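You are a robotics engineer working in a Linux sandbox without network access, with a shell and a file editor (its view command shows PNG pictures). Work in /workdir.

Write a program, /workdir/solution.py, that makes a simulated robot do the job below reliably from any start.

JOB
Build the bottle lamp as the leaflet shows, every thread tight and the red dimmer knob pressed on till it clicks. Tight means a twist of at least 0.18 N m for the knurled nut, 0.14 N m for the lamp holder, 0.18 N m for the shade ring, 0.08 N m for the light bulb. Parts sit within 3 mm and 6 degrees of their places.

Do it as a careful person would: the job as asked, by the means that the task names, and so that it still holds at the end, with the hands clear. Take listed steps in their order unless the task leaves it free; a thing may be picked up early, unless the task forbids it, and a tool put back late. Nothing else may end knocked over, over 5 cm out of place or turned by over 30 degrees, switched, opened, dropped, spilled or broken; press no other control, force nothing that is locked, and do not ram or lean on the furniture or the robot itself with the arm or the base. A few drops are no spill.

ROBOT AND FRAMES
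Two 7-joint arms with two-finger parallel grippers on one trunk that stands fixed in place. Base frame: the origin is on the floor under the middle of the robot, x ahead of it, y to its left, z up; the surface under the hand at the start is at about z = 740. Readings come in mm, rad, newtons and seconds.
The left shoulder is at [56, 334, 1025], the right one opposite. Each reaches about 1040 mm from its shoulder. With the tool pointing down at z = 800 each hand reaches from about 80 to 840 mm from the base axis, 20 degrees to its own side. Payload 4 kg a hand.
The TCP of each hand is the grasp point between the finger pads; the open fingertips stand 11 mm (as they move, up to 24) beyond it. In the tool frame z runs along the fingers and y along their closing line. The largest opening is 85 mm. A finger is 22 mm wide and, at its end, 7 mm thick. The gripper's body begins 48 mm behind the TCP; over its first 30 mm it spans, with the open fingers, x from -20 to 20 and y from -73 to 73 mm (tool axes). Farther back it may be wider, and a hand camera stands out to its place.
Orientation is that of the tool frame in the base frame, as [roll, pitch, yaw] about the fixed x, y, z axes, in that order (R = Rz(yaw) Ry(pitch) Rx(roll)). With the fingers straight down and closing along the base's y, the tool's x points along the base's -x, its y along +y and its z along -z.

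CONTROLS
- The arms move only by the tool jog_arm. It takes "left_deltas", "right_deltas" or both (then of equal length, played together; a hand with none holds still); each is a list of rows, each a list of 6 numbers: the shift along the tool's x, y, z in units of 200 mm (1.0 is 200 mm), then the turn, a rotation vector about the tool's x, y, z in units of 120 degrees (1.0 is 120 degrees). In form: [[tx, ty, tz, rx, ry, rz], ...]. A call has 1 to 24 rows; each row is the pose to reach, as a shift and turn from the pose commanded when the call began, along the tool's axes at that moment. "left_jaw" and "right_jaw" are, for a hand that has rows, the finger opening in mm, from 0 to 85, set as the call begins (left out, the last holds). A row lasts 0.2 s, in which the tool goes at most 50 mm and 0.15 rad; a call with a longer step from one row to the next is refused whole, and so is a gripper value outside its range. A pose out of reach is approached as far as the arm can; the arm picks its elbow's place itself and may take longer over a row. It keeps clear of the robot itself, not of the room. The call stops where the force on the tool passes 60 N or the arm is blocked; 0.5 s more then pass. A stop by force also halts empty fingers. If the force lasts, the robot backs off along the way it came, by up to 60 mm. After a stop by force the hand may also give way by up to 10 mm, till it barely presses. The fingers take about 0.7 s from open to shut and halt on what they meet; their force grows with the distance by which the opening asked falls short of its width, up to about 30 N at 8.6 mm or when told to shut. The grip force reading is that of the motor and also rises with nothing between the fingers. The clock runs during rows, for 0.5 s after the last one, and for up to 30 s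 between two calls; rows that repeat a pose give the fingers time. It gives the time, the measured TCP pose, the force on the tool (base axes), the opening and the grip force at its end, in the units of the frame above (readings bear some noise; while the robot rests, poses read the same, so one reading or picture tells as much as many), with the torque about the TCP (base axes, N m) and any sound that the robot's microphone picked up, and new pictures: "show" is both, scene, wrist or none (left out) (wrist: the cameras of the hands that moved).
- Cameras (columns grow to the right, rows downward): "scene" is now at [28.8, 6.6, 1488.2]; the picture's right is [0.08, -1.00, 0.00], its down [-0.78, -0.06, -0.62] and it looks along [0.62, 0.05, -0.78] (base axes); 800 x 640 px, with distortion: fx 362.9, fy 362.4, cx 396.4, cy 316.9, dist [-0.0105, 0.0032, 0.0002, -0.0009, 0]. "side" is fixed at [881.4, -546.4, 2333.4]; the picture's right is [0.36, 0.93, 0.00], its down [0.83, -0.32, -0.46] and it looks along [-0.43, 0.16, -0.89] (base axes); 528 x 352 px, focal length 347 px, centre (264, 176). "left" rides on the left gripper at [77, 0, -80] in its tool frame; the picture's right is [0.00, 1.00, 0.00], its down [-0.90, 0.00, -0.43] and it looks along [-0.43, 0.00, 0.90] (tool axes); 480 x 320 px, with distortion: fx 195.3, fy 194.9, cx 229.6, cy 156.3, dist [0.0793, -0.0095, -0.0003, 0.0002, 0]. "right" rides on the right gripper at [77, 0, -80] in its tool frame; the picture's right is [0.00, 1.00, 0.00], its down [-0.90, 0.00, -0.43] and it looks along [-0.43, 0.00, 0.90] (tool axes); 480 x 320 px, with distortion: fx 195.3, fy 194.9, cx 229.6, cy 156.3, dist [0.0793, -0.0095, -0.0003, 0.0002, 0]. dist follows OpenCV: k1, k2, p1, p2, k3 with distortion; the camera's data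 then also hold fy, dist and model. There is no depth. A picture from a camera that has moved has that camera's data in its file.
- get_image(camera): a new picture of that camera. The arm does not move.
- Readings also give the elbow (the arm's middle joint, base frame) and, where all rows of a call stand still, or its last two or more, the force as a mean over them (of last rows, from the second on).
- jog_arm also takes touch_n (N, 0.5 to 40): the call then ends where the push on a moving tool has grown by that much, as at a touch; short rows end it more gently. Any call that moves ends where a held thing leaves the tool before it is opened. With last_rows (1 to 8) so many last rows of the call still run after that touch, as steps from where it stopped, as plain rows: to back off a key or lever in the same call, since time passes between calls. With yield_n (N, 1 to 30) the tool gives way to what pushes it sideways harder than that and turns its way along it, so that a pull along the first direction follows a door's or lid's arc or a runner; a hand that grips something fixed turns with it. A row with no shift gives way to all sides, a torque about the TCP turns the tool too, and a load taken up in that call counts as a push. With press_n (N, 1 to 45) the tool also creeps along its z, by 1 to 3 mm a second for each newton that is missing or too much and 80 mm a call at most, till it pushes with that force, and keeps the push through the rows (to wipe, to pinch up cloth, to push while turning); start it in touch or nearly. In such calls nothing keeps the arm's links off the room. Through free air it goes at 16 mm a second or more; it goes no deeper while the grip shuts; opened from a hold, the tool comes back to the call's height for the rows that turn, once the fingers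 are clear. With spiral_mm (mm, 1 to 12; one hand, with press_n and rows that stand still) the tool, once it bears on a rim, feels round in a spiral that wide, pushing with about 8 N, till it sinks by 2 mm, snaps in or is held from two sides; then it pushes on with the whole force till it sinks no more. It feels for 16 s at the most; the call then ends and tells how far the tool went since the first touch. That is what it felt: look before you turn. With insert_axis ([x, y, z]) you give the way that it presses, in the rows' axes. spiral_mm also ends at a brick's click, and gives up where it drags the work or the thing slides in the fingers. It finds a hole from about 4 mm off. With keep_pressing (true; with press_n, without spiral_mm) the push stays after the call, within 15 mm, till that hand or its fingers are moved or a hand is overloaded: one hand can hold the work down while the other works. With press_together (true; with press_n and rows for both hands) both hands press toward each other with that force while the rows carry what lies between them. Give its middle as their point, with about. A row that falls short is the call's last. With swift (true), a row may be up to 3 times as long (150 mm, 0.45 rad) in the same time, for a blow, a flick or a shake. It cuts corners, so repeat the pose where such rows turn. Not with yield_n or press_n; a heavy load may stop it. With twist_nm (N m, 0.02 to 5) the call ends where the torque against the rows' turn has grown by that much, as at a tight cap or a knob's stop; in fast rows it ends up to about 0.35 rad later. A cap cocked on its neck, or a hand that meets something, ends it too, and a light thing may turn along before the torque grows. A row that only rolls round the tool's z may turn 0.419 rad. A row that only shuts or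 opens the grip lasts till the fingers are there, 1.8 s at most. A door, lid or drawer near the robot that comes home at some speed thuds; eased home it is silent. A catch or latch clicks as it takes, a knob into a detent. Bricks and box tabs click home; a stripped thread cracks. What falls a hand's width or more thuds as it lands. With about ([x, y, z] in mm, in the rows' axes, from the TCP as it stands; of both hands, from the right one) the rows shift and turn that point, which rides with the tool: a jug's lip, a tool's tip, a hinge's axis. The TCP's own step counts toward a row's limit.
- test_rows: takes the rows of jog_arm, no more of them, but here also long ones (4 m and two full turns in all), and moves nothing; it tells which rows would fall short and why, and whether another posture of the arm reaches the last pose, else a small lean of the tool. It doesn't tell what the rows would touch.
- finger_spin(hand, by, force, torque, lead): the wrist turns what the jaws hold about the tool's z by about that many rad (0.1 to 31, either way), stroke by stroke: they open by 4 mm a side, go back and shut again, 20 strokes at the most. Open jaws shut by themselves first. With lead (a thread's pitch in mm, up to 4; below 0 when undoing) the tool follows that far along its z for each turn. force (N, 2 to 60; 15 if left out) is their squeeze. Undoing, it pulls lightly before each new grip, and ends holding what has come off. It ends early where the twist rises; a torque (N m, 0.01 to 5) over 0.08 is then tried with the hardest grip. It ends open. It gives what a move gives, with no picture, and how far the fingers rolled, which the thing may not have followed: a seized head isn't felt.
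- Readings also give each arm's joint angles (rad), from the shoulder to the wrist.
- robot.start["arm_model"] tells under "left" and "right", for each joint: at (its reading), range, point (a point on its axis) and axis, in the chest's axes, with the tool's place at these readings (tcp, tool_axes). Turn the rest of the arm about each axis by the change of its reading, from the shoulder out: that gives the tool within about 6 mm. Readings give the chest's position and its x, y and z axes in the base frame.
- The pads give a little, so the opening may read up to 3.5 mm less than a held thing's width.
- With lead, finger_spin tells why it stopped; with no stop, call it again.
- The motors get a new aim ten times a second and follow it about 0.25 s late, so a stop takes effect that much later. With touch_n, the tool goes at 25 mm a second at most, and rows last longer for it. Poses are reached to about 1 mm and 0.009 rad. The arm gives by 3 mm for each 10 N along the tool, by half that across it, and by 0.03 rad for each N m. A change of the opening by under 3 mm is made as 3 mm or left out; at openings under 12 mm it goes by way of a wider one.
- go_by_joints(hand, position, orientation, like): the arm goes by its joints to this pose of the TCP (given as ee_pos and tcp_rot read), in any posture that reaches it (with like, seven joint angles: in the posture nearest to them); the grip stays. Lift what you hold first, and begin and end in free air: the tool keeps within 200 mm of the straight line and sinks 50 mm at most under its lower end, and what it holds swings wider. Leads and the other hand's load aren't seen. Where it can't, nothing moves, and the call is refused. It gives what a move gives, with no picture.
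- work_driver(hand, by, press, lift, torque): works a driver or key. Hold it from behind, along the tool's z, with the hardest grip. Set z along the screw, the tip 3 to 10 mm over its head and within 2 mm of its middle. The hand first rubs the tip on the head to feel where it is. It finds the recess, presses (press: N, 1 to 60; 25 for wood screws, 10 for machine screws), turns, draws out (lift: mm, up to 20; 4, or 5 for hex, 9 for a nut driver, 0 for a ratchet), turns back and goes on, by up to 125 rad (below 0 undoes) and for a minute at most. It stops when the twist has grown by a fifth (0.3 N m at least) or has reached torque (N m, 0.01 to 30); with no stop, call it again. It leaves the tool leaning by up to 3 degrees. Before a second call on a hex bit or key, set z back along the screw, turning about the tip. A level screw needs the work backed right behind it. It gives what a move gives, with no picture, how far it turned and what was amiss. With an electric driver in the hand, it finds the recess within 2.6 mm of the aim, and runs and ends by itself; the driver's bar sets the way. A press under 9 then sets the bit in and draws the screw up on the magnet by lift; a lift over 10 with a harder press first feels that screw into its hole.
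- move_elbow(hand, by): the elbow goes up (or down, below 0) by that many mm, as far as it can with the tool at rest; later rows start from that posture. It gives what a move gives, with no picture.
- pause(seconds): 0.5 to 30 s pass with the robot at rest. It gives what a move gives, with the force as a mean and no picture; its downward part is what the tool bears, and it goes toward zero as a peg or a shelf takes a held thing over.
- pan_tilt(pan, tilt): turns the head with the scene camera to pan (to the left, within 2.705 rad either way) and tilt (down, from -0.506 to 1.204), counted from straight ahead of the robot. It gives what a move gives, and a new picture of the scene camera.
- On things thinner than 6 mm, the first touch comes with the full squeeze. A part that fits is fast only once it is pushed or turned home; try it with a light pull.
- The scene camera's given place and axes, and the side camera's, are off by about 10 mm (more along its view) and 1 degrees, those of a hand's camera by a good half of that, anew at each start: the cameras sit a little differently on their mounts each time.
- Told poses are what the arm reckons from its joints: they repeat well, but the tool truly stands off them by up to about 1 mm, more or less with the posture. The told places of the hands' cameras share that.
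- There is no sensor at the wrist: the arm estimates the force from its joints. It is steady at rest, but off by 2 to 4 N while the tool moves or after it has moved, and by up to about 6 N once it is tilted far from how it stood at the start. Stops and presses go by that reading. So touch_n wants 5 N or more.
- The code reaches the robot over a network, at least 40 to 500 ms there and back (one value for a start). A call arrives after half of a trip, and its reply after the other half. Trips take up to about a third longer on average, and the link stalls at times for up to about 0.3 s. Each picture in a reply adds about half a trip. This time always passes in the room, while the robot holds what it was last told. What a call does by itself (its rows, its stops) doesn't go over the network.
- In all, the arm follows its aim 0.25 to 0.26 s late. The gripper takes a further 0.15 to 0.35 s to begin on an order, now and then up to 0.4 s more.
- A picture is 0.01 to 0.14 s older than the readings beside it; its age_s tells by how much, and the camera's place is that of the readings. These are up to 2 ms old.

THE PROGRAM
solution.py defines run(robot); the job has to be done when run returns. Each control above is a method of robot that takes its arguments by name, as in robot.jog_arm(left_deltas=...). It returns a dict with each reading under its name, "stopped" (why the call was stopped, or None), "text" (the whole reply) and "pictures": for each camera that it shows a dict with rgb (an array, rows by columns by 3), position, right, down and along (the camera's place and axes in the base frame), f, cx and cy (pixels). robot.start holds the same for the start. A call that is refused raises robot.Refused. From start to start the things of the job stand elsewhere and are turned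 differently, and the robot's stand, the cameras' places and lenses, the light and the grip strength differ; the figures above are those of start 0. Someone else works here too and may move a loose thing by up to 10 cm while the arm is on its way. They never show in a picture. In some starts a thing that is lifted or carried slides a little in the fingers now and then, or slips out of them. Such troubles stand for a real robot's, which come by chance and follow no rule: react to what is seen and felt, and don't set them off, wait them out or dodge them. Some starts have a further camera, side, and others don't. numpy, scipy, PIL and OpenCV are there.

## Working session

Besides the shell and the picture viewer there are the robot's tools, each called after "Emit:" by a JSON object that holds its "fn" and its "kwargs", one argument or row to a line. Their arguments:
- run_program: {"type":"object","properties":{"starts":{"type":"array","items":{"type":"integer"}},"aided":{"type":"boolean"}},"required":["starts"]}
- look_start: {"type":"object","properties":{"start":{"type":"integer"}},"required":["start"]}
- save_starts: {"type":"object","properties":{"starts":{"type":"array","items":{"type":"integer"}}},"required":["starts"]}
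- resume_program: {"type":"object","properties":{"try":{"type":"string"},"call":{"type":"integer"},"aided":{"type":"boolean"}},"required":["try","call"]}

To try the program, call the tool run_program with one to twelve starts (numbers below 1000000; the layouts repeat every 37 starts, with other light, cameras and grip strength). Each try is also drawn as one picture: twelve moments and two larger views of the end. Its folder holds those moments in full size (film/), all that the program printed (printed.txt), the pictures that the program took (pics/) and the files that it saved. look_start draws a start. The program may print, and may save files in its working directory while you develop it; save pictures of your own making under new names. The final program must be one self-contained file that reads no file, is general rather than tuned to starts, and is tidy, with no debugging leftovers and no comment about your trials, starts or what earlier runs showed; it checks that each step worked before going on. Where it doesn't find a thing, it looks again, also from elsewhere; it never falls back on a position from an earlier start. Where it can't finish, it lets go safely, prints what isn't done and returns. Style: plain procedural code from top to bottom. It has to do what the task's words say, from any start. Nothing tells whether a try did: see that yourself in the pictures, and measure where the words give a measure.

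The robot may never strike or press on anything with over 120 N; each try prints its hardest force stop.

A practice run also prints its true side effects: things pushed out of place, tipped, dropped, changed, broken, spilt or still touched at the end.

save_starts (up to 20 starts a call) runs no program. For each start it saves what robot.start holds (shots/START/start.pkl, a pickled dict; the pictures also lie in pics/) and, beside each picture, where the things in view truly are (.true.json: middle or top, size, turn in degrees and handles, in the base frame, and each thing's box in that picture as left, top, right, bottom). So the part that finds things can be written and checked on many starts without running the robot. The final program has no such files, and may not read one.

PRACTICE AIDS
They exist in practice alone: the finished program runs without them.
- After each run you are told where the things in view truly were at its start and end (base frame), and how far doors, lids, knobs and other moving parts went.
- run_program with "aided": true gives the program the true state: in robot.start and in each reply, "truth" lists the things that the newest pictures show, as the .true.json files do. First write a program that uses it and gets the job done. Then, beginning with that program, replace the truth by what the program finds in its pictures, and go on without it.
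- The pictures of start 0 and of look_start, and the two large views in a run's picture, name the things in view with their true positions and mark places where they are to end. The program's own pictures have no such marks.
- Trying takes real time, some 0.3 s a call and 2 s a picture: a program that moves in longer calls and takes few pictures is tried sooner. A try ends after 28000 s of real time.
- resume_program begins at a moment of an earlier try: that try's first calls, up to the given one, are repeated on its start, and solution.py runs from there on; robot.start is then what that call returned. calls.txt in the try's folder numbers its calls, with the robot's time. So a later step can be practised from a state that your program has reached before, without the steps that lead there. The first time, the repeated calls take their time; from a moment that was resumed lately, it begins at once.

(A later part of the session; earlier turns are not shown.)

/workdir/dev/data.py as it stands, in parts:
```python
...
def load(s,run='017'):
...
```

Emit:
{"fn": "run_program", "kwargs": {
  "starts": [100,101,103,104,106,109,110,111,112,113,116,117]
}}

```text
start 100: the program ran to its end; ended at 1439 s after 493 calls; force stops 0; side effects: none; picture: runs/033_start100/film.png
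truly, at the start (base frame, mm): lamp foot middle [558.0, 92.0, 863.0], turned 4.0 degrees; brass foot cup middle [693.0, 368.0, 755.0], turned 90.0 degrees; drilled bottle middle [693.0, 283.0, 809.0], turned -150.0 degrees; twine collar middle [576.0, 437.0, 756.0], turned 69.0 degrees; brass neck cap middle [713.0, 503.0, 755.0], turned 111.0 degrees; yellow wooden bead middle [564.0, 309.0, 760.0], turned 59.0 degrees; white spacer middle [526.0, 397.0, 754.0], turned -168.0 degrees; green wooden bead middle [475.0, 467.0, 758.0], turned -71.0 degrees; shade carrier middle [582.0, -155.0, 755.0], turned 20.0 degrees; lamp shade middle [745.0, -289.0, 805.0], turned -178.0 degrees; knurled nut middle [485.0, 335.0, 754.0], turned -142.0 degrees; lamp holder middle [739.0, -69.0, 768.0], turned 15.0 degrees; shade ring middle [802.0, -12.0, 752.0], turned 4.0 degrees; light bulb middle [647.0, -4.0, 765.0], turned 79.0 degrees; dimmer knob middle [757.0, 83.0, 757.0], turned -51.0 degrees; lamp project board middle [622.0, 122.0, 752.0], turned -90.0 degrees
truly, at the end (base frame, mm): lamp foot middle [558.0, 92.0, 863.0], turned 4.0 degrees; brass foot cup middle [558.0, 93.0, 783.0], turned 48.0 degrees; drilled bottle middle [558.0, 92.0, 842.0], turned 35.0 degrees; twine collar middle [558.0, 92.0, 881.0], turned 64.0 degrees; brass neck cap middle [558.0, 93.0, 900.0], turned -72.0 degrees; yellow wooden bead middle [558.0, 93.0, 918.0], turned -138.0 degrees; white spacer middle [558.0, 93.0, 934.0], turned -165.0 degrees; green wooden bead middle [559.0, 93.0, 948.0], turned 173.0 degrees; shade carrier middle [558.0, 92.0, 999.0], turned -179.0 degrees; lamp shade middle [559.0, 93.0, 1053.0], turned -86.0 degrees; knurled nut middle [558.0, 92.0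, 962.0], turned -177.0 degrees; lamp holder middle [558.0, 92.0, 996.0], turned -42.0 degrees; shade ring middle [558.0, 92.0, 1007.0], turned 70.0 degrees; light bulb middle [558.0, 92.0, 1037.0], turned -162.0 degrees; dimmer knob middle [562.0, 40.0, 785.0], turned -31.0 degrees
green bead: the fingers did not shut on it
bulb: no clear way for the left hand
The lamp is built.

start 101: the program ran to its end; ended at 1415 s after 461 calls; force stops 0; side effects: none; picture: runs/033_start101/film.png
truly, at the start (base frame, mm): lamp foot middle [474.0, 92.0, 863.0], turned -67.0 degrees; brass foot cup middle [325.0, 228.0, 755.0], turned 83.0 degrees; drilled bottle middle [478.0, 331.0, 809.0], turned 15.0 degrees; twine collar middle [430.0, 484.0, 756.0], turned -29.0 degrees; brass neck cap middle [308.0, 436.0, 755.0], turned -91.0 degrees; yellow wooden bead middle [305.0, 322.0, 760.0], turned 149.0 degrees; white spacer middle [431.0, 232.0, 754.0], turned -138.0 degrees; green wooden bead middle [389.0, 412.0, 758.0], turned -18.0 degrees; shade carrier middle [379.0, -285.0, 755.0], turned -173.0 degrees; lamp shade middle [533.0, -292.0, 807.0], turned -87.0 degrees; knurled nut middle [408.0, 322.0, 754.0], turned -94.0 degrees; lamp holder middle [312.0, -80.0, 768.0], turned -56.0 degrees; shade ring middle [502.0, -128.0, 755.0], turned -90.0 degrees; light bulb middle [438.0, -127.0, 765.0], turned -56.0 degrees; dimmer knob middle [620.0, -5.0, 757.0], turned -162.0 degrees; lamp project board middle [472.0, 72.0, 752.0], turned -90.0 degrees
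truly, at the end (base frame, mm): lamp foot middle [474.0, 92.0, 863.0], turned -67.0 degrees; brass foot cup middle [474.0, 93.0, 783.0], turned 91.0 degrees; drilled bottle middle [475.0, 92.0, 842.0], turned 22.0 degrees; twine collar middle [474.0, 91.0, 881.0], turned 130.0 degrees; brass neck cap middle [475.0, 92.0, 900.0], turned -39.0 degrees; yellow wooden bead middle [475.0, 92.0, 918.0], turned 156.0 degrees; white spacer middle [475.0, 92.0, 934.0], turned 19.0 degrees; green wooden bead middle [474.0, 92.0, 948.0], turned 61.0 degrees; shade carrier middle [474.0, 92.0, 999.0], turned 20.0 degrees; lamp shade middle [474.0, 94.0, 1053.0], turned -157.0 degrees; knurled nut middle [474.0, 92.0, 962.0], turned 1.0 degrees; lamp holder middle [474.0, 92.0, 996.0], turned -59.0 degrees; shade ring middle [474.0, 92.0, 1007.0], turned -178.0 degrees; light bulb middle [474.0, 92.0, 1037.0], turned 63.0 degrees; dimmer knob middle [426.0, 72.0, 785.0], turned -155.0 degrees; checked tea towel middle [661.0, -511.0, 761.0], its own corners [[788.0, -500.0, 742.0], [668.0, -440.0, 742.0], [607.0, -571.0, 741.0], [648.0, -572.0, 742.0]], 17% lying open
The lamp is built.

start 103: the program ran to its end; ended at 1506 s after 509 calls; force stops 0; side effects: none; picture: runs/033_start103/film.png
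truly, at the start (base frame, mm): lamp foot middle [492.0, -28.0, 863.0], turned -90.0 degrees; brass foot cup middle [486.0, 165.0, 755.0], turned -123.0 degrees; drilled bottle middle [569.0, 116.0, 809.0], turned -178.0 degrees; twine collar middle [573.0, 282.0, 756.0], turned 32.0 degrees; brass neck cap middle [441.0, 378.0, 755.0], turned 11.0 degrees; yellow wooden bead middle [312.0, 271.0, 760.0], turned 150.0 degrees; white spacer middle [367.0, 284.0, 754.0], turned -165.0 degrees; green wooden bead middle [568.0, 343.0, 758.0], turned -141.0 degrees; shade carrier middle [344.0, -326.0, 755.0], turned -99.0 degrees; lamp shade middle [599.0, -435.0, 805.0], turned -153.0 degrees; knurled nut middle [468.0, 270.0, 754.0], turned 106.0 degrees; lamp holder middle [565.0, -210.0, 768.0], turned 103.0 degrees; shade ring middle [296.0, -139.0, 753.0], turned -84.0 degrees; light bulb middle [405.0, -132.0, 765.0], turned 156.0 degrees; dimmer knob middle [593.0, -5.0, 757.0], turned 17.0 degrees; lamp leaflet middle [794.0, 148.0, 873.0], turned -100.0 degrees
truly, at the end (base frame, mm): lamp foot middle [490.0, -34.0, 863.0], turned -92.0 degrees; brass foot cup middle [489.0, -35.0, 783.0], turned -22.0 degrees; drilled bottle middle [490.0, -34.0, 842.0], turned 166.0 degrees; twine collar middle [490.0, -34.0, 881.0], turned 16.0 degrees; brass neck cap middle [490.0, -34.0, 900.0], turned -35.0 degrees; yellow wooden bead middle [490.0, -34.0, 918.0], turned 146.0 degrees; white spacer middle [490.0, -34.0, 934.0], turned -92.0 degrees; green wooden bead middle [490.0, -34.0, 948.0], turned -24.0 degrees; shade carrier middle [491.0, -34.0, 999.0], turned 88.0 degrees; lamp shade middle [489.0, -35.0, 1053.0], turned -90.0 degrees; knurled nut middle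 [490.0, -34.0, 962.0], turned 113.0 degrees; lamp holder middle [490.0, -34.0, 996.0], turned -128.0 degrees; shade ring middle [490.0, -34.0, 1007.0], turned 22.0 degrees; light bulb middle [490.0, -34.0, 1037.0], turned -160.0 degrees; dimmer knob middle [438.0, -33.0, 785.0], turned -150.0 degrees; painted t-shirt middle [640.0, 556.0, 772.0], its own corners (two of the hem, then the upper outer ends) [[561.0, 552.0, 741.0], [633.0, 560.0, 741.0], [689.0, 458.0, 741.0], [585.0, 633.0, 741.0]], the middle of its top edge [724.0, 534.0, 745.0], 21% lying open
cup: it slipped out of the fingers
holder: it slipped out of the fingers
The lamp is built.

start 104: the program ran to its end; ended at 1319 s after 496 calls; force stops 0; side effects: none; picture: runs/033_start104/film.png
truly, at the start (base frame, mm): lamp foot middle [357.0, 33.0, 863.0], turned 11.0 degrees; brass foot cup middle [391.0, 202.0, 755.0], turned 1.0 degrees; drilled bottle middle [522.0, 182.0, 809.0], turned -90.0 degrees; twine collar middle [517.0, 415.0, 756.0], turned -95.0 degrees; brass neck cap middle [265.0, 200.0, 755.0], turned -70.0 degrees; yellow wooden bead middle [409.0, 313.0, 760.0], turned 65.0 degrees; white spacer middle [272.0, 252.0, 754.0], turned -61.0 degrees; green wooden bead middle [476.0, 342.0, 758.0], turned 144.0 degrees; shade carrier middle [308.0, -348.0, 755.0], turned -177.0 degrees; lamp shade middle [501.0, -322.0, 807.0], turned -173.0 degrees; knurled nut middle [344.0, 407.0, 754.0], turned 31.0 degrees; lamp holder middle [236.0, -148.0, 763.0], turned -152.0 degrees; shade ring middle [324.0, -188.0, 755.0], turned -6.0 degrees; light bulb middle [519.0, -54.0, 765.0], turned 120.0 degrees; dimmer knob middle [572.0, -157.0, 757.0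], turned 46.0 degrees; lamp leaflet middle [770.0, 150.0, 873.0], turned -74.0 degrees
truly, at the end (base frame, mm): lamp foot middle [357.0, 34.0, 863.0], turned 11.0 degrees; brass foot cup middle [357.0, 34.0, 783.0], turned 27.0 degrees; drilled bottle middle [356.0, 34.0, 842.0], turned -93.0 degrees; twine collar middle [357.0, 33.0, 881.0], turned 15.0 degrees; brass neck cap middle [356.0, 34.0, 900.0], turned -57.0 degrees; shade carrier middle [356.0, 33.0, 999.0], turned 102.0 degrees; lamp shade middle [357.0, 33.0, 1053.0], turned 19.0 degrees; lamp holder middle [357.0, 34.0, 996.0], turned 62.0 degrees; light bulb middle [357.0, 34.0, 1037.0], turned -87.0 degrees; dimmer knob middle [366.0, -18.0, 785.0], turned -93.0 degrees; painted t-shirt middle [590.0, 607.0, 772.0], its own corners (two of the hem, then the upper outer ends) [[511.0, 602.0, 741.0], [583.0, 611.0, 741.0], [639.0, 508.0, 741.0], [535.0, 683.0, 741.0]], the middle of its top edge [674.0, 584.0, 745.0], 21% lying open; checked tea towel middle [611.0, -561.0, 761.0], its own corners [[739.0, -549.0, 742.0], [618.0, -489.0, 742.0], [557.0, -621.0, 741.0], [598.0, -622.0, 742.0]], 17% lying open
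yellow bead: it is no longer where it was
The lamp is built.

start 106: the program ran to its end; ended at 1279 s after 471 calls; force stops 0; side effects: none; picture: runs/033_start106/film.png
truly, at the start (base frame, mm): lamp foot middle [536.0, 71.0, 863.0], turned -90.0 degrees; brass foot cup middle [517.0, 231.0, 755.0], turned -90.0 degrees; drilled bottle middle [598.0, 282.0, 809.0], turned -135.0 degrees; twine collar middle [387.0, 421.0, 756.0], turned -70.0 degrees; brass neck cap middle [380.0, 318.0, 755.0], turned 123.0 degrees; yellow wooden bead middle [476.0, 348.0, 760.0], turned 166.0 degrees; white spacer middle [571.0, 488.0, 754.0], turned -126.0 degrees; green wooden bead middle [451.0, 261.0, 758.0], turned -28.0 degrees; shade carrier middle [393.0, -313.0, 755.0], turned -22.0 degrees; lamp shade middle [665.0, -287.0, 807.0], turned -129.0 degrees; knurled nut middle [515.0, 443.0, 754.0], turned 19.0 degrees; lamp holder middle [398.0, -103.0, 768.0], turned 171.0 degrees; shade ring middle [417.0, 21.0, 755.0], turned 134.0 degrees; light bulb middle [652.0, -66.0, 765.0], turned -45.0 degrees; dimmer knob middle [672.0, -2.0, 757.0], turned 23.0 degrees; lamp project board middle [516.0, 71.0, 752.0], turned -90.0 degrees
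truly, at the end (base frame, mm): lamp foot middle [536.0, 71.0, 863.0], turned -91.0 degrees; brass foot cup middle [536.0, 72.0, 783.0], turned 107.0 degrees; drilled bottle middle [536.0, 72.0, 842.0], turned 28.0 degrees; twine collar middle [537.0, 72.0, 881.0], turned -40.0 degrees; brass neck cap middle [536.0, 72.0, 900.0], turned 122.0 degrees; yellow wooden bead middle [536.0, 71.0, 918.0], turned -24.0 degrees; white spacer middle [537.0, 72.0, 934.0], turned 5.0 degrees; green wooden bead middle [536.0, 71.0, 948.0], turned 120.0 degrees; shade carrier middle [536.0, 71.0, 999.0], turned -94.0 degrees; lamp shade middle [537.0, 72.0, 1053.0], turned 179.0 degrees; knurled nut middle [536.0, 71.0, 962.0], turned 107.0 degrees; lamp holder middle [536.0, 71.0, 996.0], turned -104.0 degrees; shade ring middle [536.0, 71.0, 1007.0], turned 66.0 degrees; light bulb middle [536.0, 71.0, 1037.0], turned -86.0 degrees; dimmer knob middle [484.0, 72.0, 785.0], turned 171.0 degrees
yellow bead: it is no longer where it was
The lamp is built.

start 109: the program ran to its end; ended at 1392 s after 511 calls; force stops 0; side effects: none; picture: runs/033_start109/film.png
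truly, at the start (base frame, mm): lamp foot middle [542.0, 72.0, 863.0], turned -90.0 degrees; brass foot cup middle [594.0, 346.0, 755.0], turned -21.0 degrees; drilled bottle middle [488.0, 433.0, 809.0], turned 6.0 degrees; twine collar middle [497.0, 358.0, 756.0], turned -112.0 degrees; brass neck cap middle [614.0, 433.0, 755.0], turned -138.0 degrees; yellow wooden bead middle [530.0, 493.0, 760.0], turned -167.0 degrees; white spacer middle [381.0, 244.0, 754.0], turned 61.0 degrees; green wooden bead middle [394.0, 336.0, 758.0], turned 23.0 degrees; shade carrier middle [396.0, -324.0, 755.0], turned -88.0 degrees; lamp shade middle [658.0, -275.0, 807.0], turned 139.0 degrees; knurled nut middle [362.0, 383.0, 754.0], turned 30.0 degrees; lamp holder middle [397.0, -132.0, 768.0], turned -37.0 degrees; shade ring middle [384.0, -41.0, 755.0], turned -58.0 degrees; light bulb middle [536.0, -97.0, 765.0], turned 111.0 degrees; dimmer knob middle [433.0, 134.0, 757.0], turned -50.0 degrees; lamp project board middle [522.0, 72.0, 752.0], turned -90.0 degrees
truly, at the end (base frame, mm): lamp foot middle [542.0, 72.0, 863.0], turned -90.0 degrees; brass foot cup middle [543.0, 72.0, 783.0], turned -24.0 degrees; drilled bottle middle [542.0, 72.0, 842.0], turned 154.0 degrees; twine collar middle [543.0, 72.0, 881.0], turned 25.0 degrees; brass neck cap middle [543.0, 72.0, 900.0], turned -146.0 degrees; yellow wooden bead middle [543.0, 71.0, 918.0], turned 161.0 degrees; white spacer middle [542.0, 72.0, 934.0], turned 60.0 degrees; green wooden bead middle [543.0, 72.0, 948.0], turned 151.0 degrees; shade carrier middle [543.0, 72.0, 999.0], turned 176.0 degrees; lamp shade middle [543.0, 72.0, 1053.0], turned -93.0 degrees; knurled nut middle [542.0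, 72.0, 962.0], turned -168.0 degrees; lamp holder middle [542.0, 72.0, 996.0], turned -83.0 degrees; shade ring middle [542.0, 72.0, 1007.0], turned -157.0 degrees; light bulb middle [542.0, 72.0, 1037.0], turned -88.0 degrees; dimmer knob middle [490.0, 72.0, 785.0], turned 114.0 degrees
yellow bead: it is no longer where it was
nut: it slipped out of the fingers
The lamp is built.

start 110: the program ran to its end; ended at 1245 s after 456 calls; force stops 0; side effects: none; picture: runs/033_start110/film.png
truly, at the start (base frame, mm): lamp foot middle [539.0, 157.0, 863.0], turned 63.0 degrees; brass foot cup middle [467.0, 416.0, 755.0], turned 70.0 degrees; drilled bottle middle [608.0, 299.0, 809.0], turned 10.0 degrees; twine collar middle [595.0, 543.0, 756.0], turned -33.0 degrees; brass neck cap middle [558.0, 372.0, 755.0], turned -159.0 degrees; yellow wooden bead middle [665.0, 473.0, 760.0], turned 96.0 degrees; white spacer middle [660.0, 536.0, 754.0], turned -90.0 degrees; green wooden bead middle [597.0, 448.0, 758.0], turned 122.0 degrees; shade carrier middle [560.0, -269.0, 755.0], turned 104.0 degrees; lamp shade middle [761.0, -210.0, 807.0], turned 133.0 degrees; knurled nut middle [490.0, 508.0, 754.0], turned -6.0 degrees; lamp holder middle [581.0, -148.0, 768.0], turned -118.0 degrees; shade ring middle [516.0, -83.0, 755.0], turned -7.0 degrees; light bulb middle [793.0, 18.0, 765.0], turned -46.0 degrees; dimmer knob middle [654.0, -61.0, 757.0], turned 103.0 degrees
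truly, at the end (base frame, mm): lamp foot middle [540.0, 157.0, 863.0], turned 63.0 degrees; brass foot cup middle [540.0, 157.0, 783.0], turned 87.0 degrees; drilled bottle middle [540.0, 156.0, 842.0], turned 11.0 degrees; twine collar middle [540.0, 157.0, 881.0], turned -52.0 degrees; brass neck cap middle [540.0, 156.0, 900.0], turned -172.0 degrees; yellow wooden bead middle [540.0, 156.0, 918.0], turned -129.0 degrees; white spacer middle [539.0, 156.0, 934.0], turned 104.0 degrees; green wooden bead middle [540.0, 156.0, 948.0], turned -38.0 degrees; shade carrier middle [540.0, 157.0, 999.0], turned 58.0 degrees; lamp shade middle [539.0, 157.0, 1053.0], turned 151.0 degrees; knurled nut middle [540.0, 157.0, 962.0], turned -57.0 degrees; lamp holder middle [540.0, 157.0, 996.0], turned 78.0 degrees; shade ring middle [540.0, 157.0, 1007.0], turned 18.0 degrees; light bulb middle [540.0, 157.0, 1037.0], turned 94.0 degrees; dimmer knob middle [586.0, 133.0, 785.0], turned 42.0 degrees
The lamp is built.

start 111: the program ran to its end; ended at 1286 s after 479 calls; force stops 0; side effects: none; picture: runs/033_start111/film.png
truly, at the start (base frame, mm): lamp foot middle [562.0, 79.0, 863.0], turned 94.0 degrees; brass foot cup middle [603.0, 310.0, 755.0], turned 179.0 degrees; drilled bottle middle [500.0, 221.0, 809.0], turned 153.0 degrees; twine collar middle [599.0, 402.0, 756.0], turned 159.0 degrees; brass neck cap middle [717.0, 232.0, 755.0], turned 148.0 degrees; yellow wooden bead middle [479.0, 404.0, 760.0], turned 124.0 degrees; white spacer middle [529.0, 446.0, 754.0], turned -73.0 degrees; green wooden bead middle [644.0, 242.0, 758.0], turned -87.0 degrees; shade carrier middle [528.0, -322.0, 755.0], turned -102.0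 degrees; lamp shade middle [716.0, -273.0, 807.0], turned 76.0 degrees; knurled nut middle [478.0, 337.0, 754.0], turned -162.0 degrees; lamp holder middle [480.0, -54.0, 768.0], turned -66.0 degrees; shade ring middle [458.0, -183.0, 755.0], turned 73.0 degrees; light bulb middle [588.0, -66.0, 783.0], turned -90.0 degrees; dimmer knob middle [739.0, 95.0, 757.0], turned -136.0 degrees; lamp project board middle [619.0, 84.0, 752.0], turned -90.0 degrees
truly, at the end (base frame, mm): lamp foot middle [562.0, 79.0, 863.0], turned 93.0 degrees; brass foot cup middle [562.0, 79.0, 783.0], turned -41.0 degrees; drilled bottle middle [562.0, 79.0, 842.0], turned 157.0 degrees; twine collar middle [562.0, 79.0, 881.0], turned 157.0 degrees; brass neck cap middle [562.0, 79.0, 900.0], turned -29.0 degrees; yellow wooden bead middle [562.0, 79.0, 918.0], turned -64.0 degrees; white spacer middle [562.0, 80.0, 934.0], turned -100.0 degrees; green wooden bead middle [562.0, 79.0, 948.0], turned -134.0 degrees; shade carrier middle [562.0, 80.0, 999.0], turned 92.0 degrees; lamp shade middle [562.0, 80.0, 1053.0], turned -175.0 degrees; knurled nut middle [562.0, 79.0, 962.0], turned -75.0 degrees; lamp holder middle [562.0, 79.0, 996.0], turned -73.0 degrees; shade ring middle [562.0, 79.0, 1007.0], turned -125.0 degrees; light bulb middle [562.0, 79.0, 1037.0], turned -108.0 degrees; dimmer knob middle [614.0, 83.0, 785.0], turned -87.0 degrees
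green bead: it is no longer where it was
The lamp is built.

start 112: the program ran to its end; ended at 1373 s after 495 calls; force stops 0; side effects: none; picture: runs/033_start112/film.png
truly, at the start (base frame, mm): lamp foot middle [462.0, 39.0, 863.0], turned -179.0 degrees; brass foot cup middle [474.0, 327.0, 755.0], turned -74.0 degrees; drilled bottle middle [622.0, 232.0, 809.0], turned -90.0 degrees; twine collar middle [494.0, 421.0, 756.0], turned 6.0 degrees; brass neck cap middle [451.0, 216.0, 755.0], turned -95.0 degrees; yellow wooden bead middle [437.0, 455.0, 760.0], turned -30.0 degrees; white spacer middle [409.0, 394.0, 754.0], turned 62.0 degrees; green wooden bead middle [614.0, 463.0, 758.0], turned 99.0 degrees; shade carrier middle [412.0, -298.0, 755.0], turned 108.0 degrees; lamp shade middle [608.0, -343.0, 807.0], turned 93.0 degrees; knurled nut middle [597.0, 308.0, 754.0], turned 21.0 degrees; lamp holder middle [543.0, -184.0, 768.0], turned -85.0 degrees; shade ring middle [641.0, -122.0, 755.0], turned -62.0 degrees; light bulb middle [587.0, -36.0, 765.0], turned 53.0 degrees; dimmer knob middle [666.0, 19.0, 757.0], turned -167.0 degrees; lamp project board middle [522.0, 72.0, 752.0], turned -90.0 degrees
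truly, at the end (base frame, mm): lamp foot middle [462.0, 39.0, 863.0], turned -179.0 degrees; brass foot cup middle [461.0, 38.0, 783.0], turned -88.0 degrees; drilled bottle middle [461.0, 39.0, 842.0], turned -118.0 degrees; twine collar middle [461.0, 39.0, 881.0], turned 134.0 degrees; brass neck cap middle [461.0, 39.0, 900.0], turned -112.0 degrees; yellow wooden bead middle [461.0, 39.0, 918.0], turned -63.0 degrees; white spacer middle [461.0, 39.0, 934.0], turned -150.0 degrees; green wooden bead middle [461.0, 39.0, 948.0], turned -151.0 degrees; shade carrier middle [461.0, 39.0, 999.0], turned 0.0 degrees; lamp shade middle [462.0, 38.0, 1053.0], turned -1.0 degrees; knurled nut middle [462.0, 39.0, 962.0], turned -26.0 degrees; lamp holder middle [462.0, 39.0, 996.0], turned -50.0 degrees; shade ring middle [462.0, 39.0, 1007.0], turned 172.0 degrees; light bulb middle [462.0, 39.0, 1037.0], turned -101.0 degrees; dimmer knob middle [461.0, 91.0, 785.0], turned 134.0 degrees
foot: the dimmer is not to be seen
The lamp is built.

start 113: the program ran to its end; ended at 1358 s after 494 calls; force stops 0; side effects: none; picture: runs/033_start113/film.png
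truly, at the start (base frame, mm): lamp foot middle [563.0, 53.0, 863.0], turned 12.0 degrees; brass foot cup middle [475.0, 257.0, 755.0], turned -96.0 degrees; drilled bottle middle [572.0, 232.0, 809.0], turned -90.0 degrees; twine collar middle [450.0, 381.0, 756.0], turned 145.0 degrees; brass neck cap middle [367.0, 390.0, 755.0], turned 71.0 degrees; yellow wooden bead middle [533.0, 324.0, 760.0], turned 51.0 degrees; white spacer middle [354.0, 338.0, 754.0], turned -15.0 degrees; green wooden bead middle [502.0, 460.0, 758.0], turned 80.0 degrees; shade carrier middle [398.0, -259.0, 755.0], turned 144.0 degrees; lamp shade middle [620.0, -312.0, 805.0], turned -16.0 degrees; knurled nut middle [380.0, 445.0, 754.0], turned 128.0 degrees; lamp holder middle [530.0, -134.0, 768.0], turned -117.0 degrees; shade ring middle [298.0, 11.0, 754.0], turned -159.0 degrees; light bulb middle [390.0, -70.0, 765.0], turned -114.0 degrees; dimmer knob middle [611.0, -61.0, 757.0], turned -18.0 degrees; lamp project board middle [472.0, 72.0, 752.0], turned -90.0 degrees
truly, at the end (base frame, mm): lamp foot middle [564.0, 53.0, 863.0], turned 12.0 degrees; brass foot cup middle [564.0, 54.0, 783.0], turned -69.0 degrees; drilled bottle middle [564.0, 53.0, 842.0], turned 84.0 degrees; twine collar middle [564.0, 53.0, 881.0], turned 114.0 degrees; brass neck cap middle [565.0, 53.0, 900.0], turned 143.0 degrees; yellow wooden bead middle [563.0, 53.0, 918.0], turned 46.0 degrees; white spacer middle [564.0, 53.0, 934.0], turned 175.0 degrees; green wooden bead middle [564.0, 53.0, 948.0], turned -149.0 degrees; shade carrier middle [565.0, 53.0, 999.0], turned 9.0 degrees; lamp shade middle [565.0, 53.0, 1053.0], turned 101.0 degrees; knurled nut middle [564.0,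 53.0, 962.0], turned 137.0 degrees; lamp holder middle [564.0, 53.0, 996.0], turned -101.0 degrees; shade ring middle [564.0, 53.0, 1007.0], turned 32.0 degrees; light bulb middle [564.0, 53.0, 1037.0], turned 106.0 degrees; dimmer knob middle [575.0, 2.0, 785.0], turned -122.0 degrees; checked tea towel middle [661.0, -511.0, 761.0], its own corners [[788.0, -500.0, 742.0], [668.0, -440.0, 742.0], [607.0, -571.0, 741.0], [648.0, -572.0, 742.0]], 17% lying open
knob: it is no longer where it was
shade: it slipped out of the fingers
The lamp is built.

start 116: the program ran to its end; ended at 1307 s after 485 calls; force stops 0; side effects: none; picture: runs/033_start116/film.png
truly, at the start (base frame, mm): lamp foot middle [640.0, -55.0, 863.0], turned -115.0 degrees; brass foot cup middle [415.0, 287.0, 755.0], turned -80.0 degrees; drilled bottle middle [553.0, 179.0, 809.0], turned -32.0 degrees; twine collar middle [619.0, 379.0, 756.0], turned -68.0 degrees; brass neck cap middle [456.0, 121.0, 755.0], turned 143.0 degrees; yellow wooden bead middle [402.0, 211.0, 760.0], turned -9.0 degrees; white spacer middle [561.0, 314.0, 754.0], turned 158.0 degrees; green wooden bead middle [657.0, 122.0, 758.0], turned -44.0 degrees; shade carrier middle [433.0, -399.0, 755.0], turned -5.0 degrees; lamp shade middle [710.0, -388.0, 807.0], turned 16.0 degrees; knurled nut middle [662.0, 298.0, 754.0], turned -31.0 degrees; lamp holder middle [440.0, -217.0, 768.0], turned 104.0 degrees; shade ring middle [645.0, -248.0, 755.0], turned 11.0 degrees; light bulb middle [484.0, -94.0, 765.0], turned 108.0 degrees; dimmer knob middle [485.0, -169.0, 757.0], turned -63.0 degrees; lamp project board middle [564.0, -37.0, 752.0], turned -91.0 degrees
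truly, at the end (base frame, mm): lamp foot middle [552.0, 29.0, 863.0], turned -115.0 degrees; brass foot cup middle [553.0, 29.0, 783.0], turned -77.0 degrees; drilled bottle middle [553.0, 29.0, 842.0], turned -28.0 degrees; twine collar middle [552.0, 28.0, 881.0], turned 68.0 degrees; brass neck cap middle [553.0, 29.0, 900.0], turned 178.0 degrees; yellow wooden bead middle [552.0, 28.0, 918.0], turned -21.0 degrees; white spacer middle [553.0, 29.0, 934.0], turned 148.0 degrees; green wooden bead middle [552.0, 29.0, 948.0], turned -56.0 degrees; shade carrier middle [551.0, 29.0, 999.0], turned -118.0 degrees; lamp shade middle [553.0, 29.0, 1053.0], turned -25.0 degrees; knurled nut middle [552.0, 29.0, 962.0], turned 32.0 degrees; lamp holder middle [552.0, 29.0, 996.0], turned -113.0 degrees; shade ring middle [552.0, 29.0, 1007.0], turned 145.0 degrees; light bulb middle [552.0, 29.0, 1037.0], turned -113.0 degrees; dimmer knob middle [505.0, 51.0, 785.0], turned 136.0 degrees
The lamp is built.

start 117: the program ran to its end; ended at 1584 s after 554 calls; force stops 0; side effects: none; picture: runs/033_start117/film.png
truly, at the start (base frame, mm): lamp foot middle [557.0, 86.0, 863.0], turned -76.0 degrees; brass foot cup middle [610.0, 242.0, 755.0], turned 76.0 degrees; drilled bottle middle [714.0, 389.0, 809.0], turned 64.0 degrees; twine collar middle [473.0, 380.0, 756.0], turned 146.0 degrees; brass neck cap middle [587.0, 322.0, 755.0], turned 18.0 degrees; yellow wooden bead middle [484.0, 236.0, 760.0], turned -17.0 degrees; white spacer middle [638.0, 434.0, 754.0], turned 79.0 degrees; green wooden bead middle [719.0, 213.0, 758.0], turned -33.0 degrees; shade carrier middle [485.0, -296.0, 755.0], turned 112.0 degrees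; lamp shade middle [771.0, -265.0, 807.0], turned -141.0 degrees; knurled nut middle [530.0, 433.0, 754.0], turned -129.0 degrees; lamp holder middle [479.0, -126.0, 768.0], turned -97.0 degrees; shade ring middle [801.0, -49.0, 752.0], turned -109.0 degrees; light bulb middle [714.0, 0.0, 765.0], turned 105.0 degrees; dimmer knob middle [582.0, -35.0, 757.0], turned -174.0 degrees; lamp project board middle [622.0, 72.0, 752.0], turned -90.0 degrees
truly, at the end (base frame, mm): lamp foot middle [557.0, 86.0, 863.0], turned -76.0 degrees; brass foot cup middle [558.0, 85.0, 783.0], turned 46.0 degrees; drilled bottle middle [557.0, 85.0, 842.0], turned -118.0 degrees; twine collar middle [558.0, 84.0, 881.0], turned -55.0 degrees; brass neck cap middle [557.0, 85.0, 900.0], turned -14.0 degrees; yellow wooden bead middle [557.0, 85.0, 918.0], turned 16.0 degrees; shade carrier middle [557.0, 86.0, 999.0], turned 100.0 degrees; lamp shade middle [557.0, 85.0, 1053.0], turned -77.0 degrees; lamp holder middle [557.0, 86.0, 996.0], turned -74.0 degrees; light bulb middle [557.0, 86.0, 1037.0], turned -112.0 degrees; dimmer knob middle [507.0, 73.0, 785.0], turned 169.0 degrees
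cup: it slipped out of the fingers
green bead: it is no longer where it was
ring: it is no longer where it was
shade: it is no longer where it was
shade: it does not sit right on the lamp
The lamp is built.
```

```bash
cd /workdir; md5sum solution.py; ls runs/033_start104 runs/033_start104/film; ls runs/033_start104/pics | tail -4; grep -n "finger_spin" runs/033_start104/calls.txt | tail -5 | cut -c1-260; tail -3 runs/033_start104/calls.txt | cut -c1-260; grep -c "click\|snap" runs/033_start104/calls.txt
```

```text
5cc89d5c22e77ecca0e29f9615c9b35e  solution.py
runs/033_start104:
calls.txt
film
film.png
pics
printed.txt
solution.py

runs/033_start104/film:
00_0s.png
01_39s.png
02_102s.png
03_152s.png
04_220s.png
05_309s.png
06_384s.png
07_526s.png
08_758s.png
09_963s.png
10_1141s.png
11_1319s.png
541_right.json
541_right.png
549_right.json
549_right.png
420:420 1083.5 s finger_spin
421:421 1096.3 s finger_spin
459:459 1182.1 s finger_spin
460:460 1215.1 s finger_spin
461:461 1256.4 s finger_spin
494 1313.1 s get_image
495 1316.7 s jog_arm
496 1318.8 s jog_arm
0
```

View /workdir/runs/033_start104/film.png

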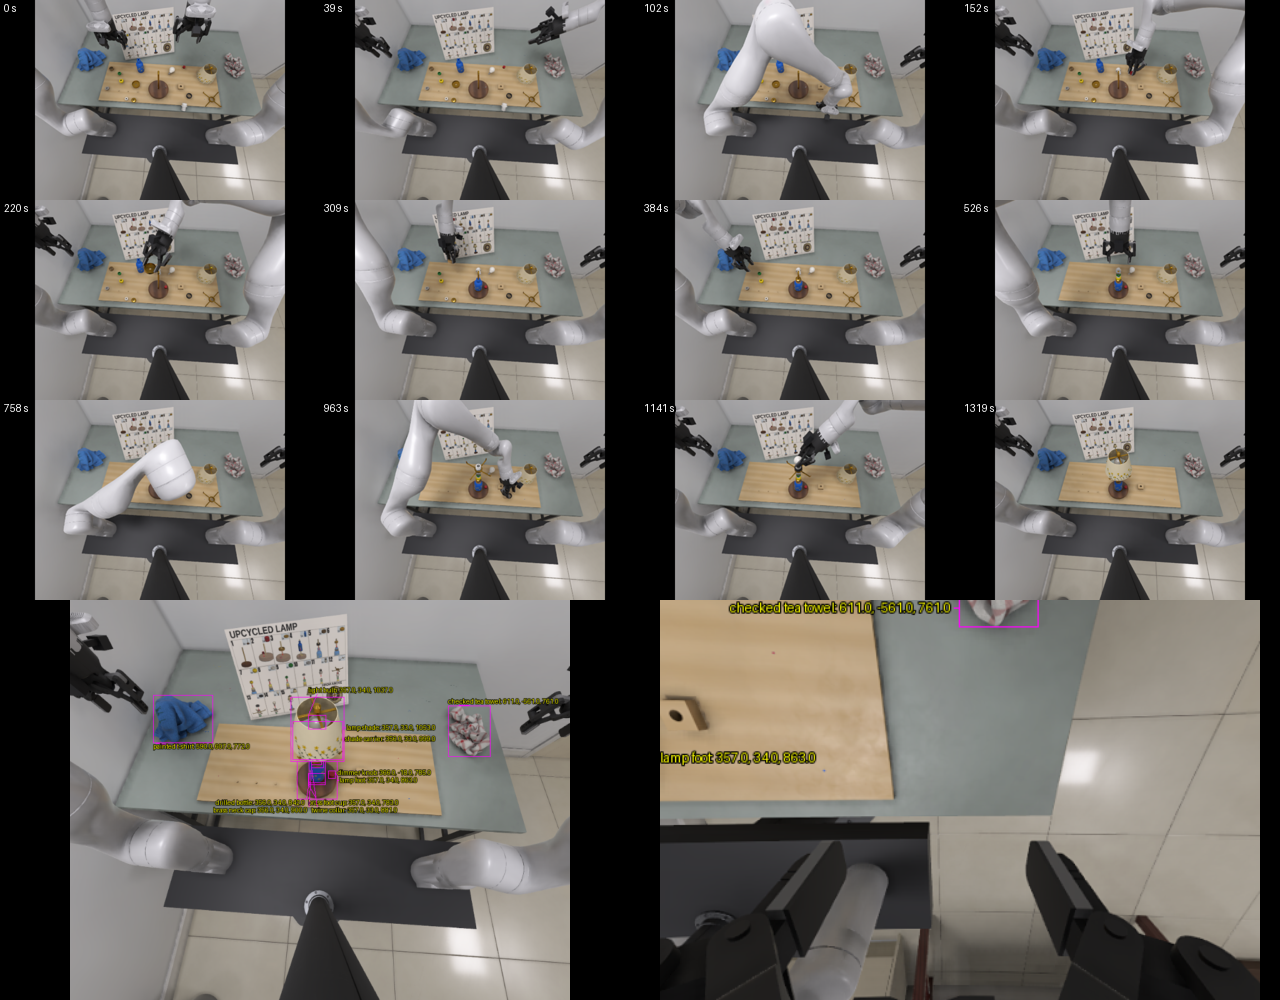

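View /workdir/runs/033_start117/film.png

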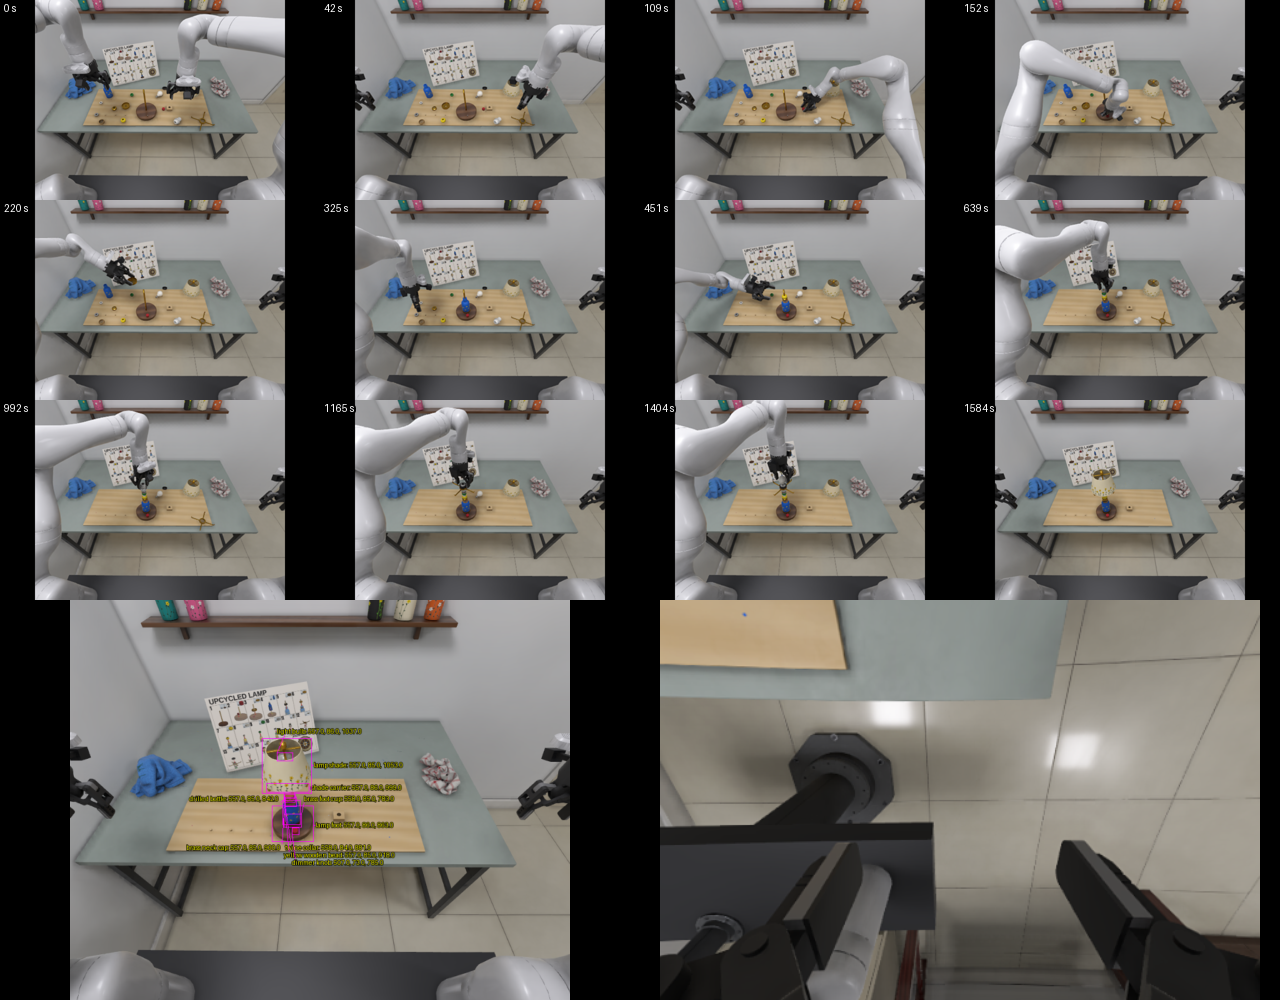

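```bash
cd /workdir && export OMP_NUM_THREADS=1 && cat runs/033_start104/pics/541_right.json | head -c 600; echo; cat > tmp/stack.py <<'E'
import json,glob,sys,cv2,numpy as np,os,re
run=sys.argv[1];feet=json.loads(sys.argv[2]);ims=[]
for s,(x,y) in feet.items():
    d='/workdir/runs/%s_start%s/'%(run,s)
    calls=[l.split() for l in open(d+'calls.txt') if l[0].isdigit()]
    last=max(int(c[0]) for c in calls if c[3]=='finger_spin');after=sum(c[3]=='get_image' and int(c[0])>last for c in calls)
    files=sorted(glob.glob(d+'pics/*.json'),key=lambda f:int(os.path.basename(f).split('_')[0]))
    f=files[-after];c=json.load(open(f));im=cv2.imread(f[:-5]+'.png')
    pos=np.array(c['position']);A=np.array([c['right'],c['down'],c['along']]);t=np.array([x,y,0.])
    side=np.cross([0,0,1],pos-t);side/=np.linalg.norm(side)
    u,z=np.meshgrid(np.linspace(-60,60,200),np.linspace(1090,790,500))
    P=(t+u[...,None]*side+z[...,None]*[0,0,1]-pos)@A.T
    px=(P[...,:2]/P[...,2:]*c['f']+[c['cx'],c['cy']]).astype(np.float32)
    o=cv2.remap(im,px[...,0],px[...,1],cv2.INTER_CUBIC);cv2.putText(o,s,(3,16),0,0.6,(0,0,255),2);ims.append(o)
while len(ims)%6:ims.append(0*ims[0])
cv2.imwrite('/workdir/tmp/o.png',np.vstack([np.hstack(ims[i:i+6]) for i in range(0,len(ims),6)]))
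E
python3 tmp/stack.py 033 '{"100":[558,92],"101":[474,92],"103":[490,-34],"104":[357,34],"106":[536,71],"109":[542,72],"110":[540,157],"111":[562,79],"112":[462,39],"113":[564,53],"116":[552,29],"117":[557,86]}'; grep -h "finger_spin.*TWIST\|finger_spin.*twist" runs/032_start4[01]/detail.txt | cut -c1-210
```

```text
{"position": [320.7, -18.3, 1308.7], "right": [0.9034, -0.4289, 0.0033], "down": [-0.4275, -0.8996, 0.0894], "along": [-0.0354, -0.0822, -0.996], "f": 195.3, "cx": 229.6, "cy": 156.3, "fy": 194.9, "dist": [0.0793, -0.0095, -0.0003, 0.0002, 0], "model": "radial", "age_s": 0.047}
   744       finger_spin {} the twist at the wrist rose to the torque asked for ['fingers rolled: 0.192'] [518.7, 106.6, 982.4] F [-0.3, -1.7, 0.7] w 39.9
   881       finger_spin {} the twist at the wrist rose to the torque asked for ['fingers rolled: 5.637'] [519.7, 106.8, 1021.2] F [1.0, -1.0, -2.0] w 41.6
  1110       finger_spin {} the twist at the wrist rose to the torque asked for ['fingers rolled: 0.192'] [518.8, 106.5, 1027.0] F [1.8, -1.4, -1.7] w 58.7
  1261       finger_spin {} the twist at the wrist rose to the torque asked for ['fingers rolled: 5.62'] [519.6, 106.8, 1061.7] F [0.1, 0.1, -0.4] w 60.4
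   703       finger_spin {} the twist at the wrist rose to the torque asked for ['fingers rolled: 0.297'] [535.3, 14.2, 983.7] F [-0.9, 2.5, 1.0] w 38.7
   851       finger_spin {} the twist at the wrist rose to the torque asked for ['fingers rolled: 6.109'] [535.6, 13.4, 1022.4] F [0.5, 1.2, 0.0] w 41.7
  1101       finger_spin {} the twist at the wrist rose to the torque asked for ['fingers rolled: 0.367'] [535.6, 13.5, 1025.8] F [0.2, 1.5, -0.8] w 57.6
  1271       finger_spin {} the twist at the wrist rose to the torque asked for ['fingers rolled: 5.585'] [536.0, 13.6, 1060.5] F [1.2, 1.8, -0.3] w 59.1
```

View /workdir/tmp/o.png

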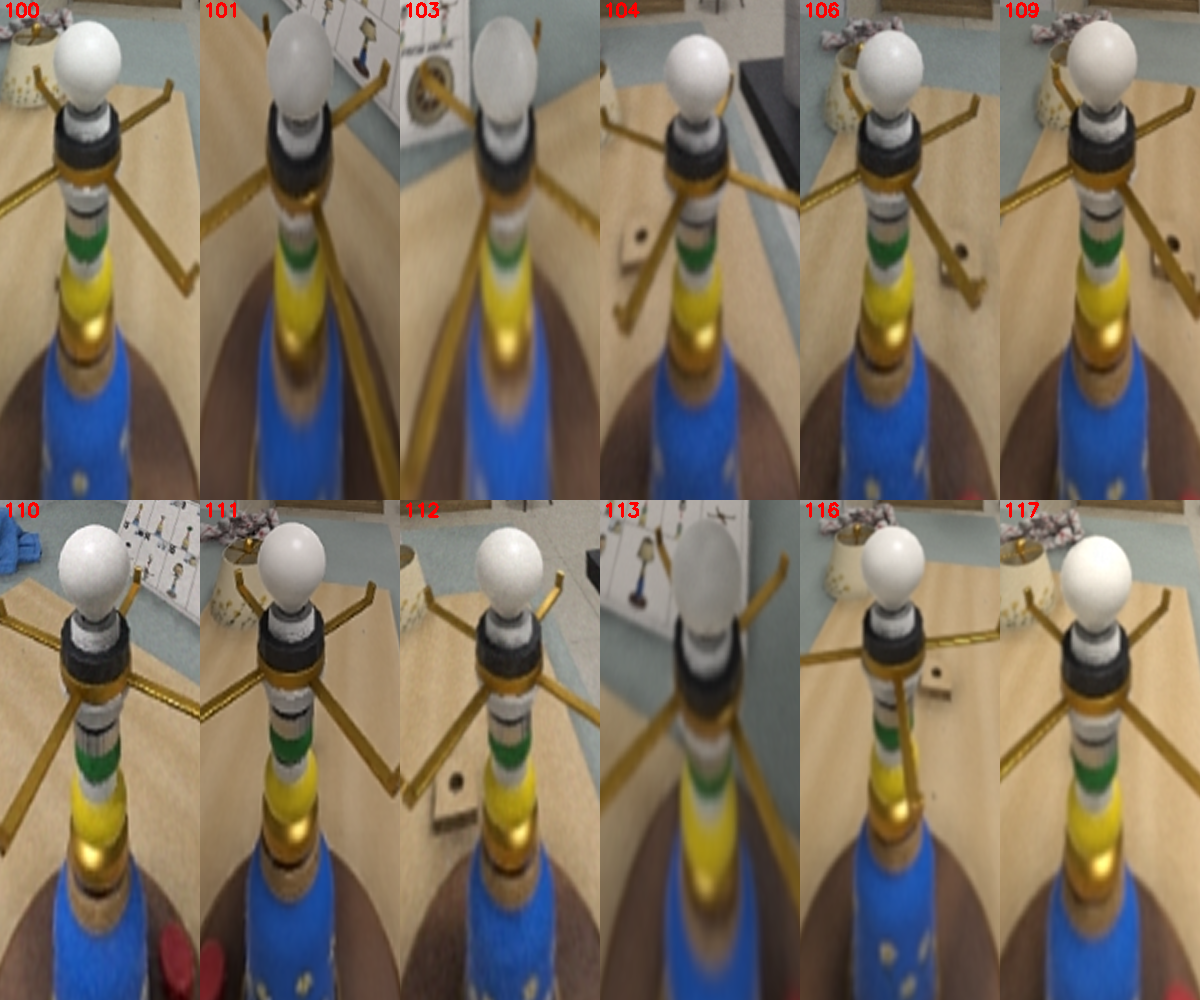

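```bash
cd /workdir && grep -h "finger_spin" runs/0{20,21,22,30,31,32}_start*/detail.txt | sed "s/.*finger_spin {} //; s/\[.*//" | sort | uniq -c; md5sum solution.py
```

```text
    509  
      3 the grip shut on nothing 
    197 the twist at the wrist rose to the torque asked for 
5cc89d5c22e77ecca0e29f9615c9b35e  solution.py
```

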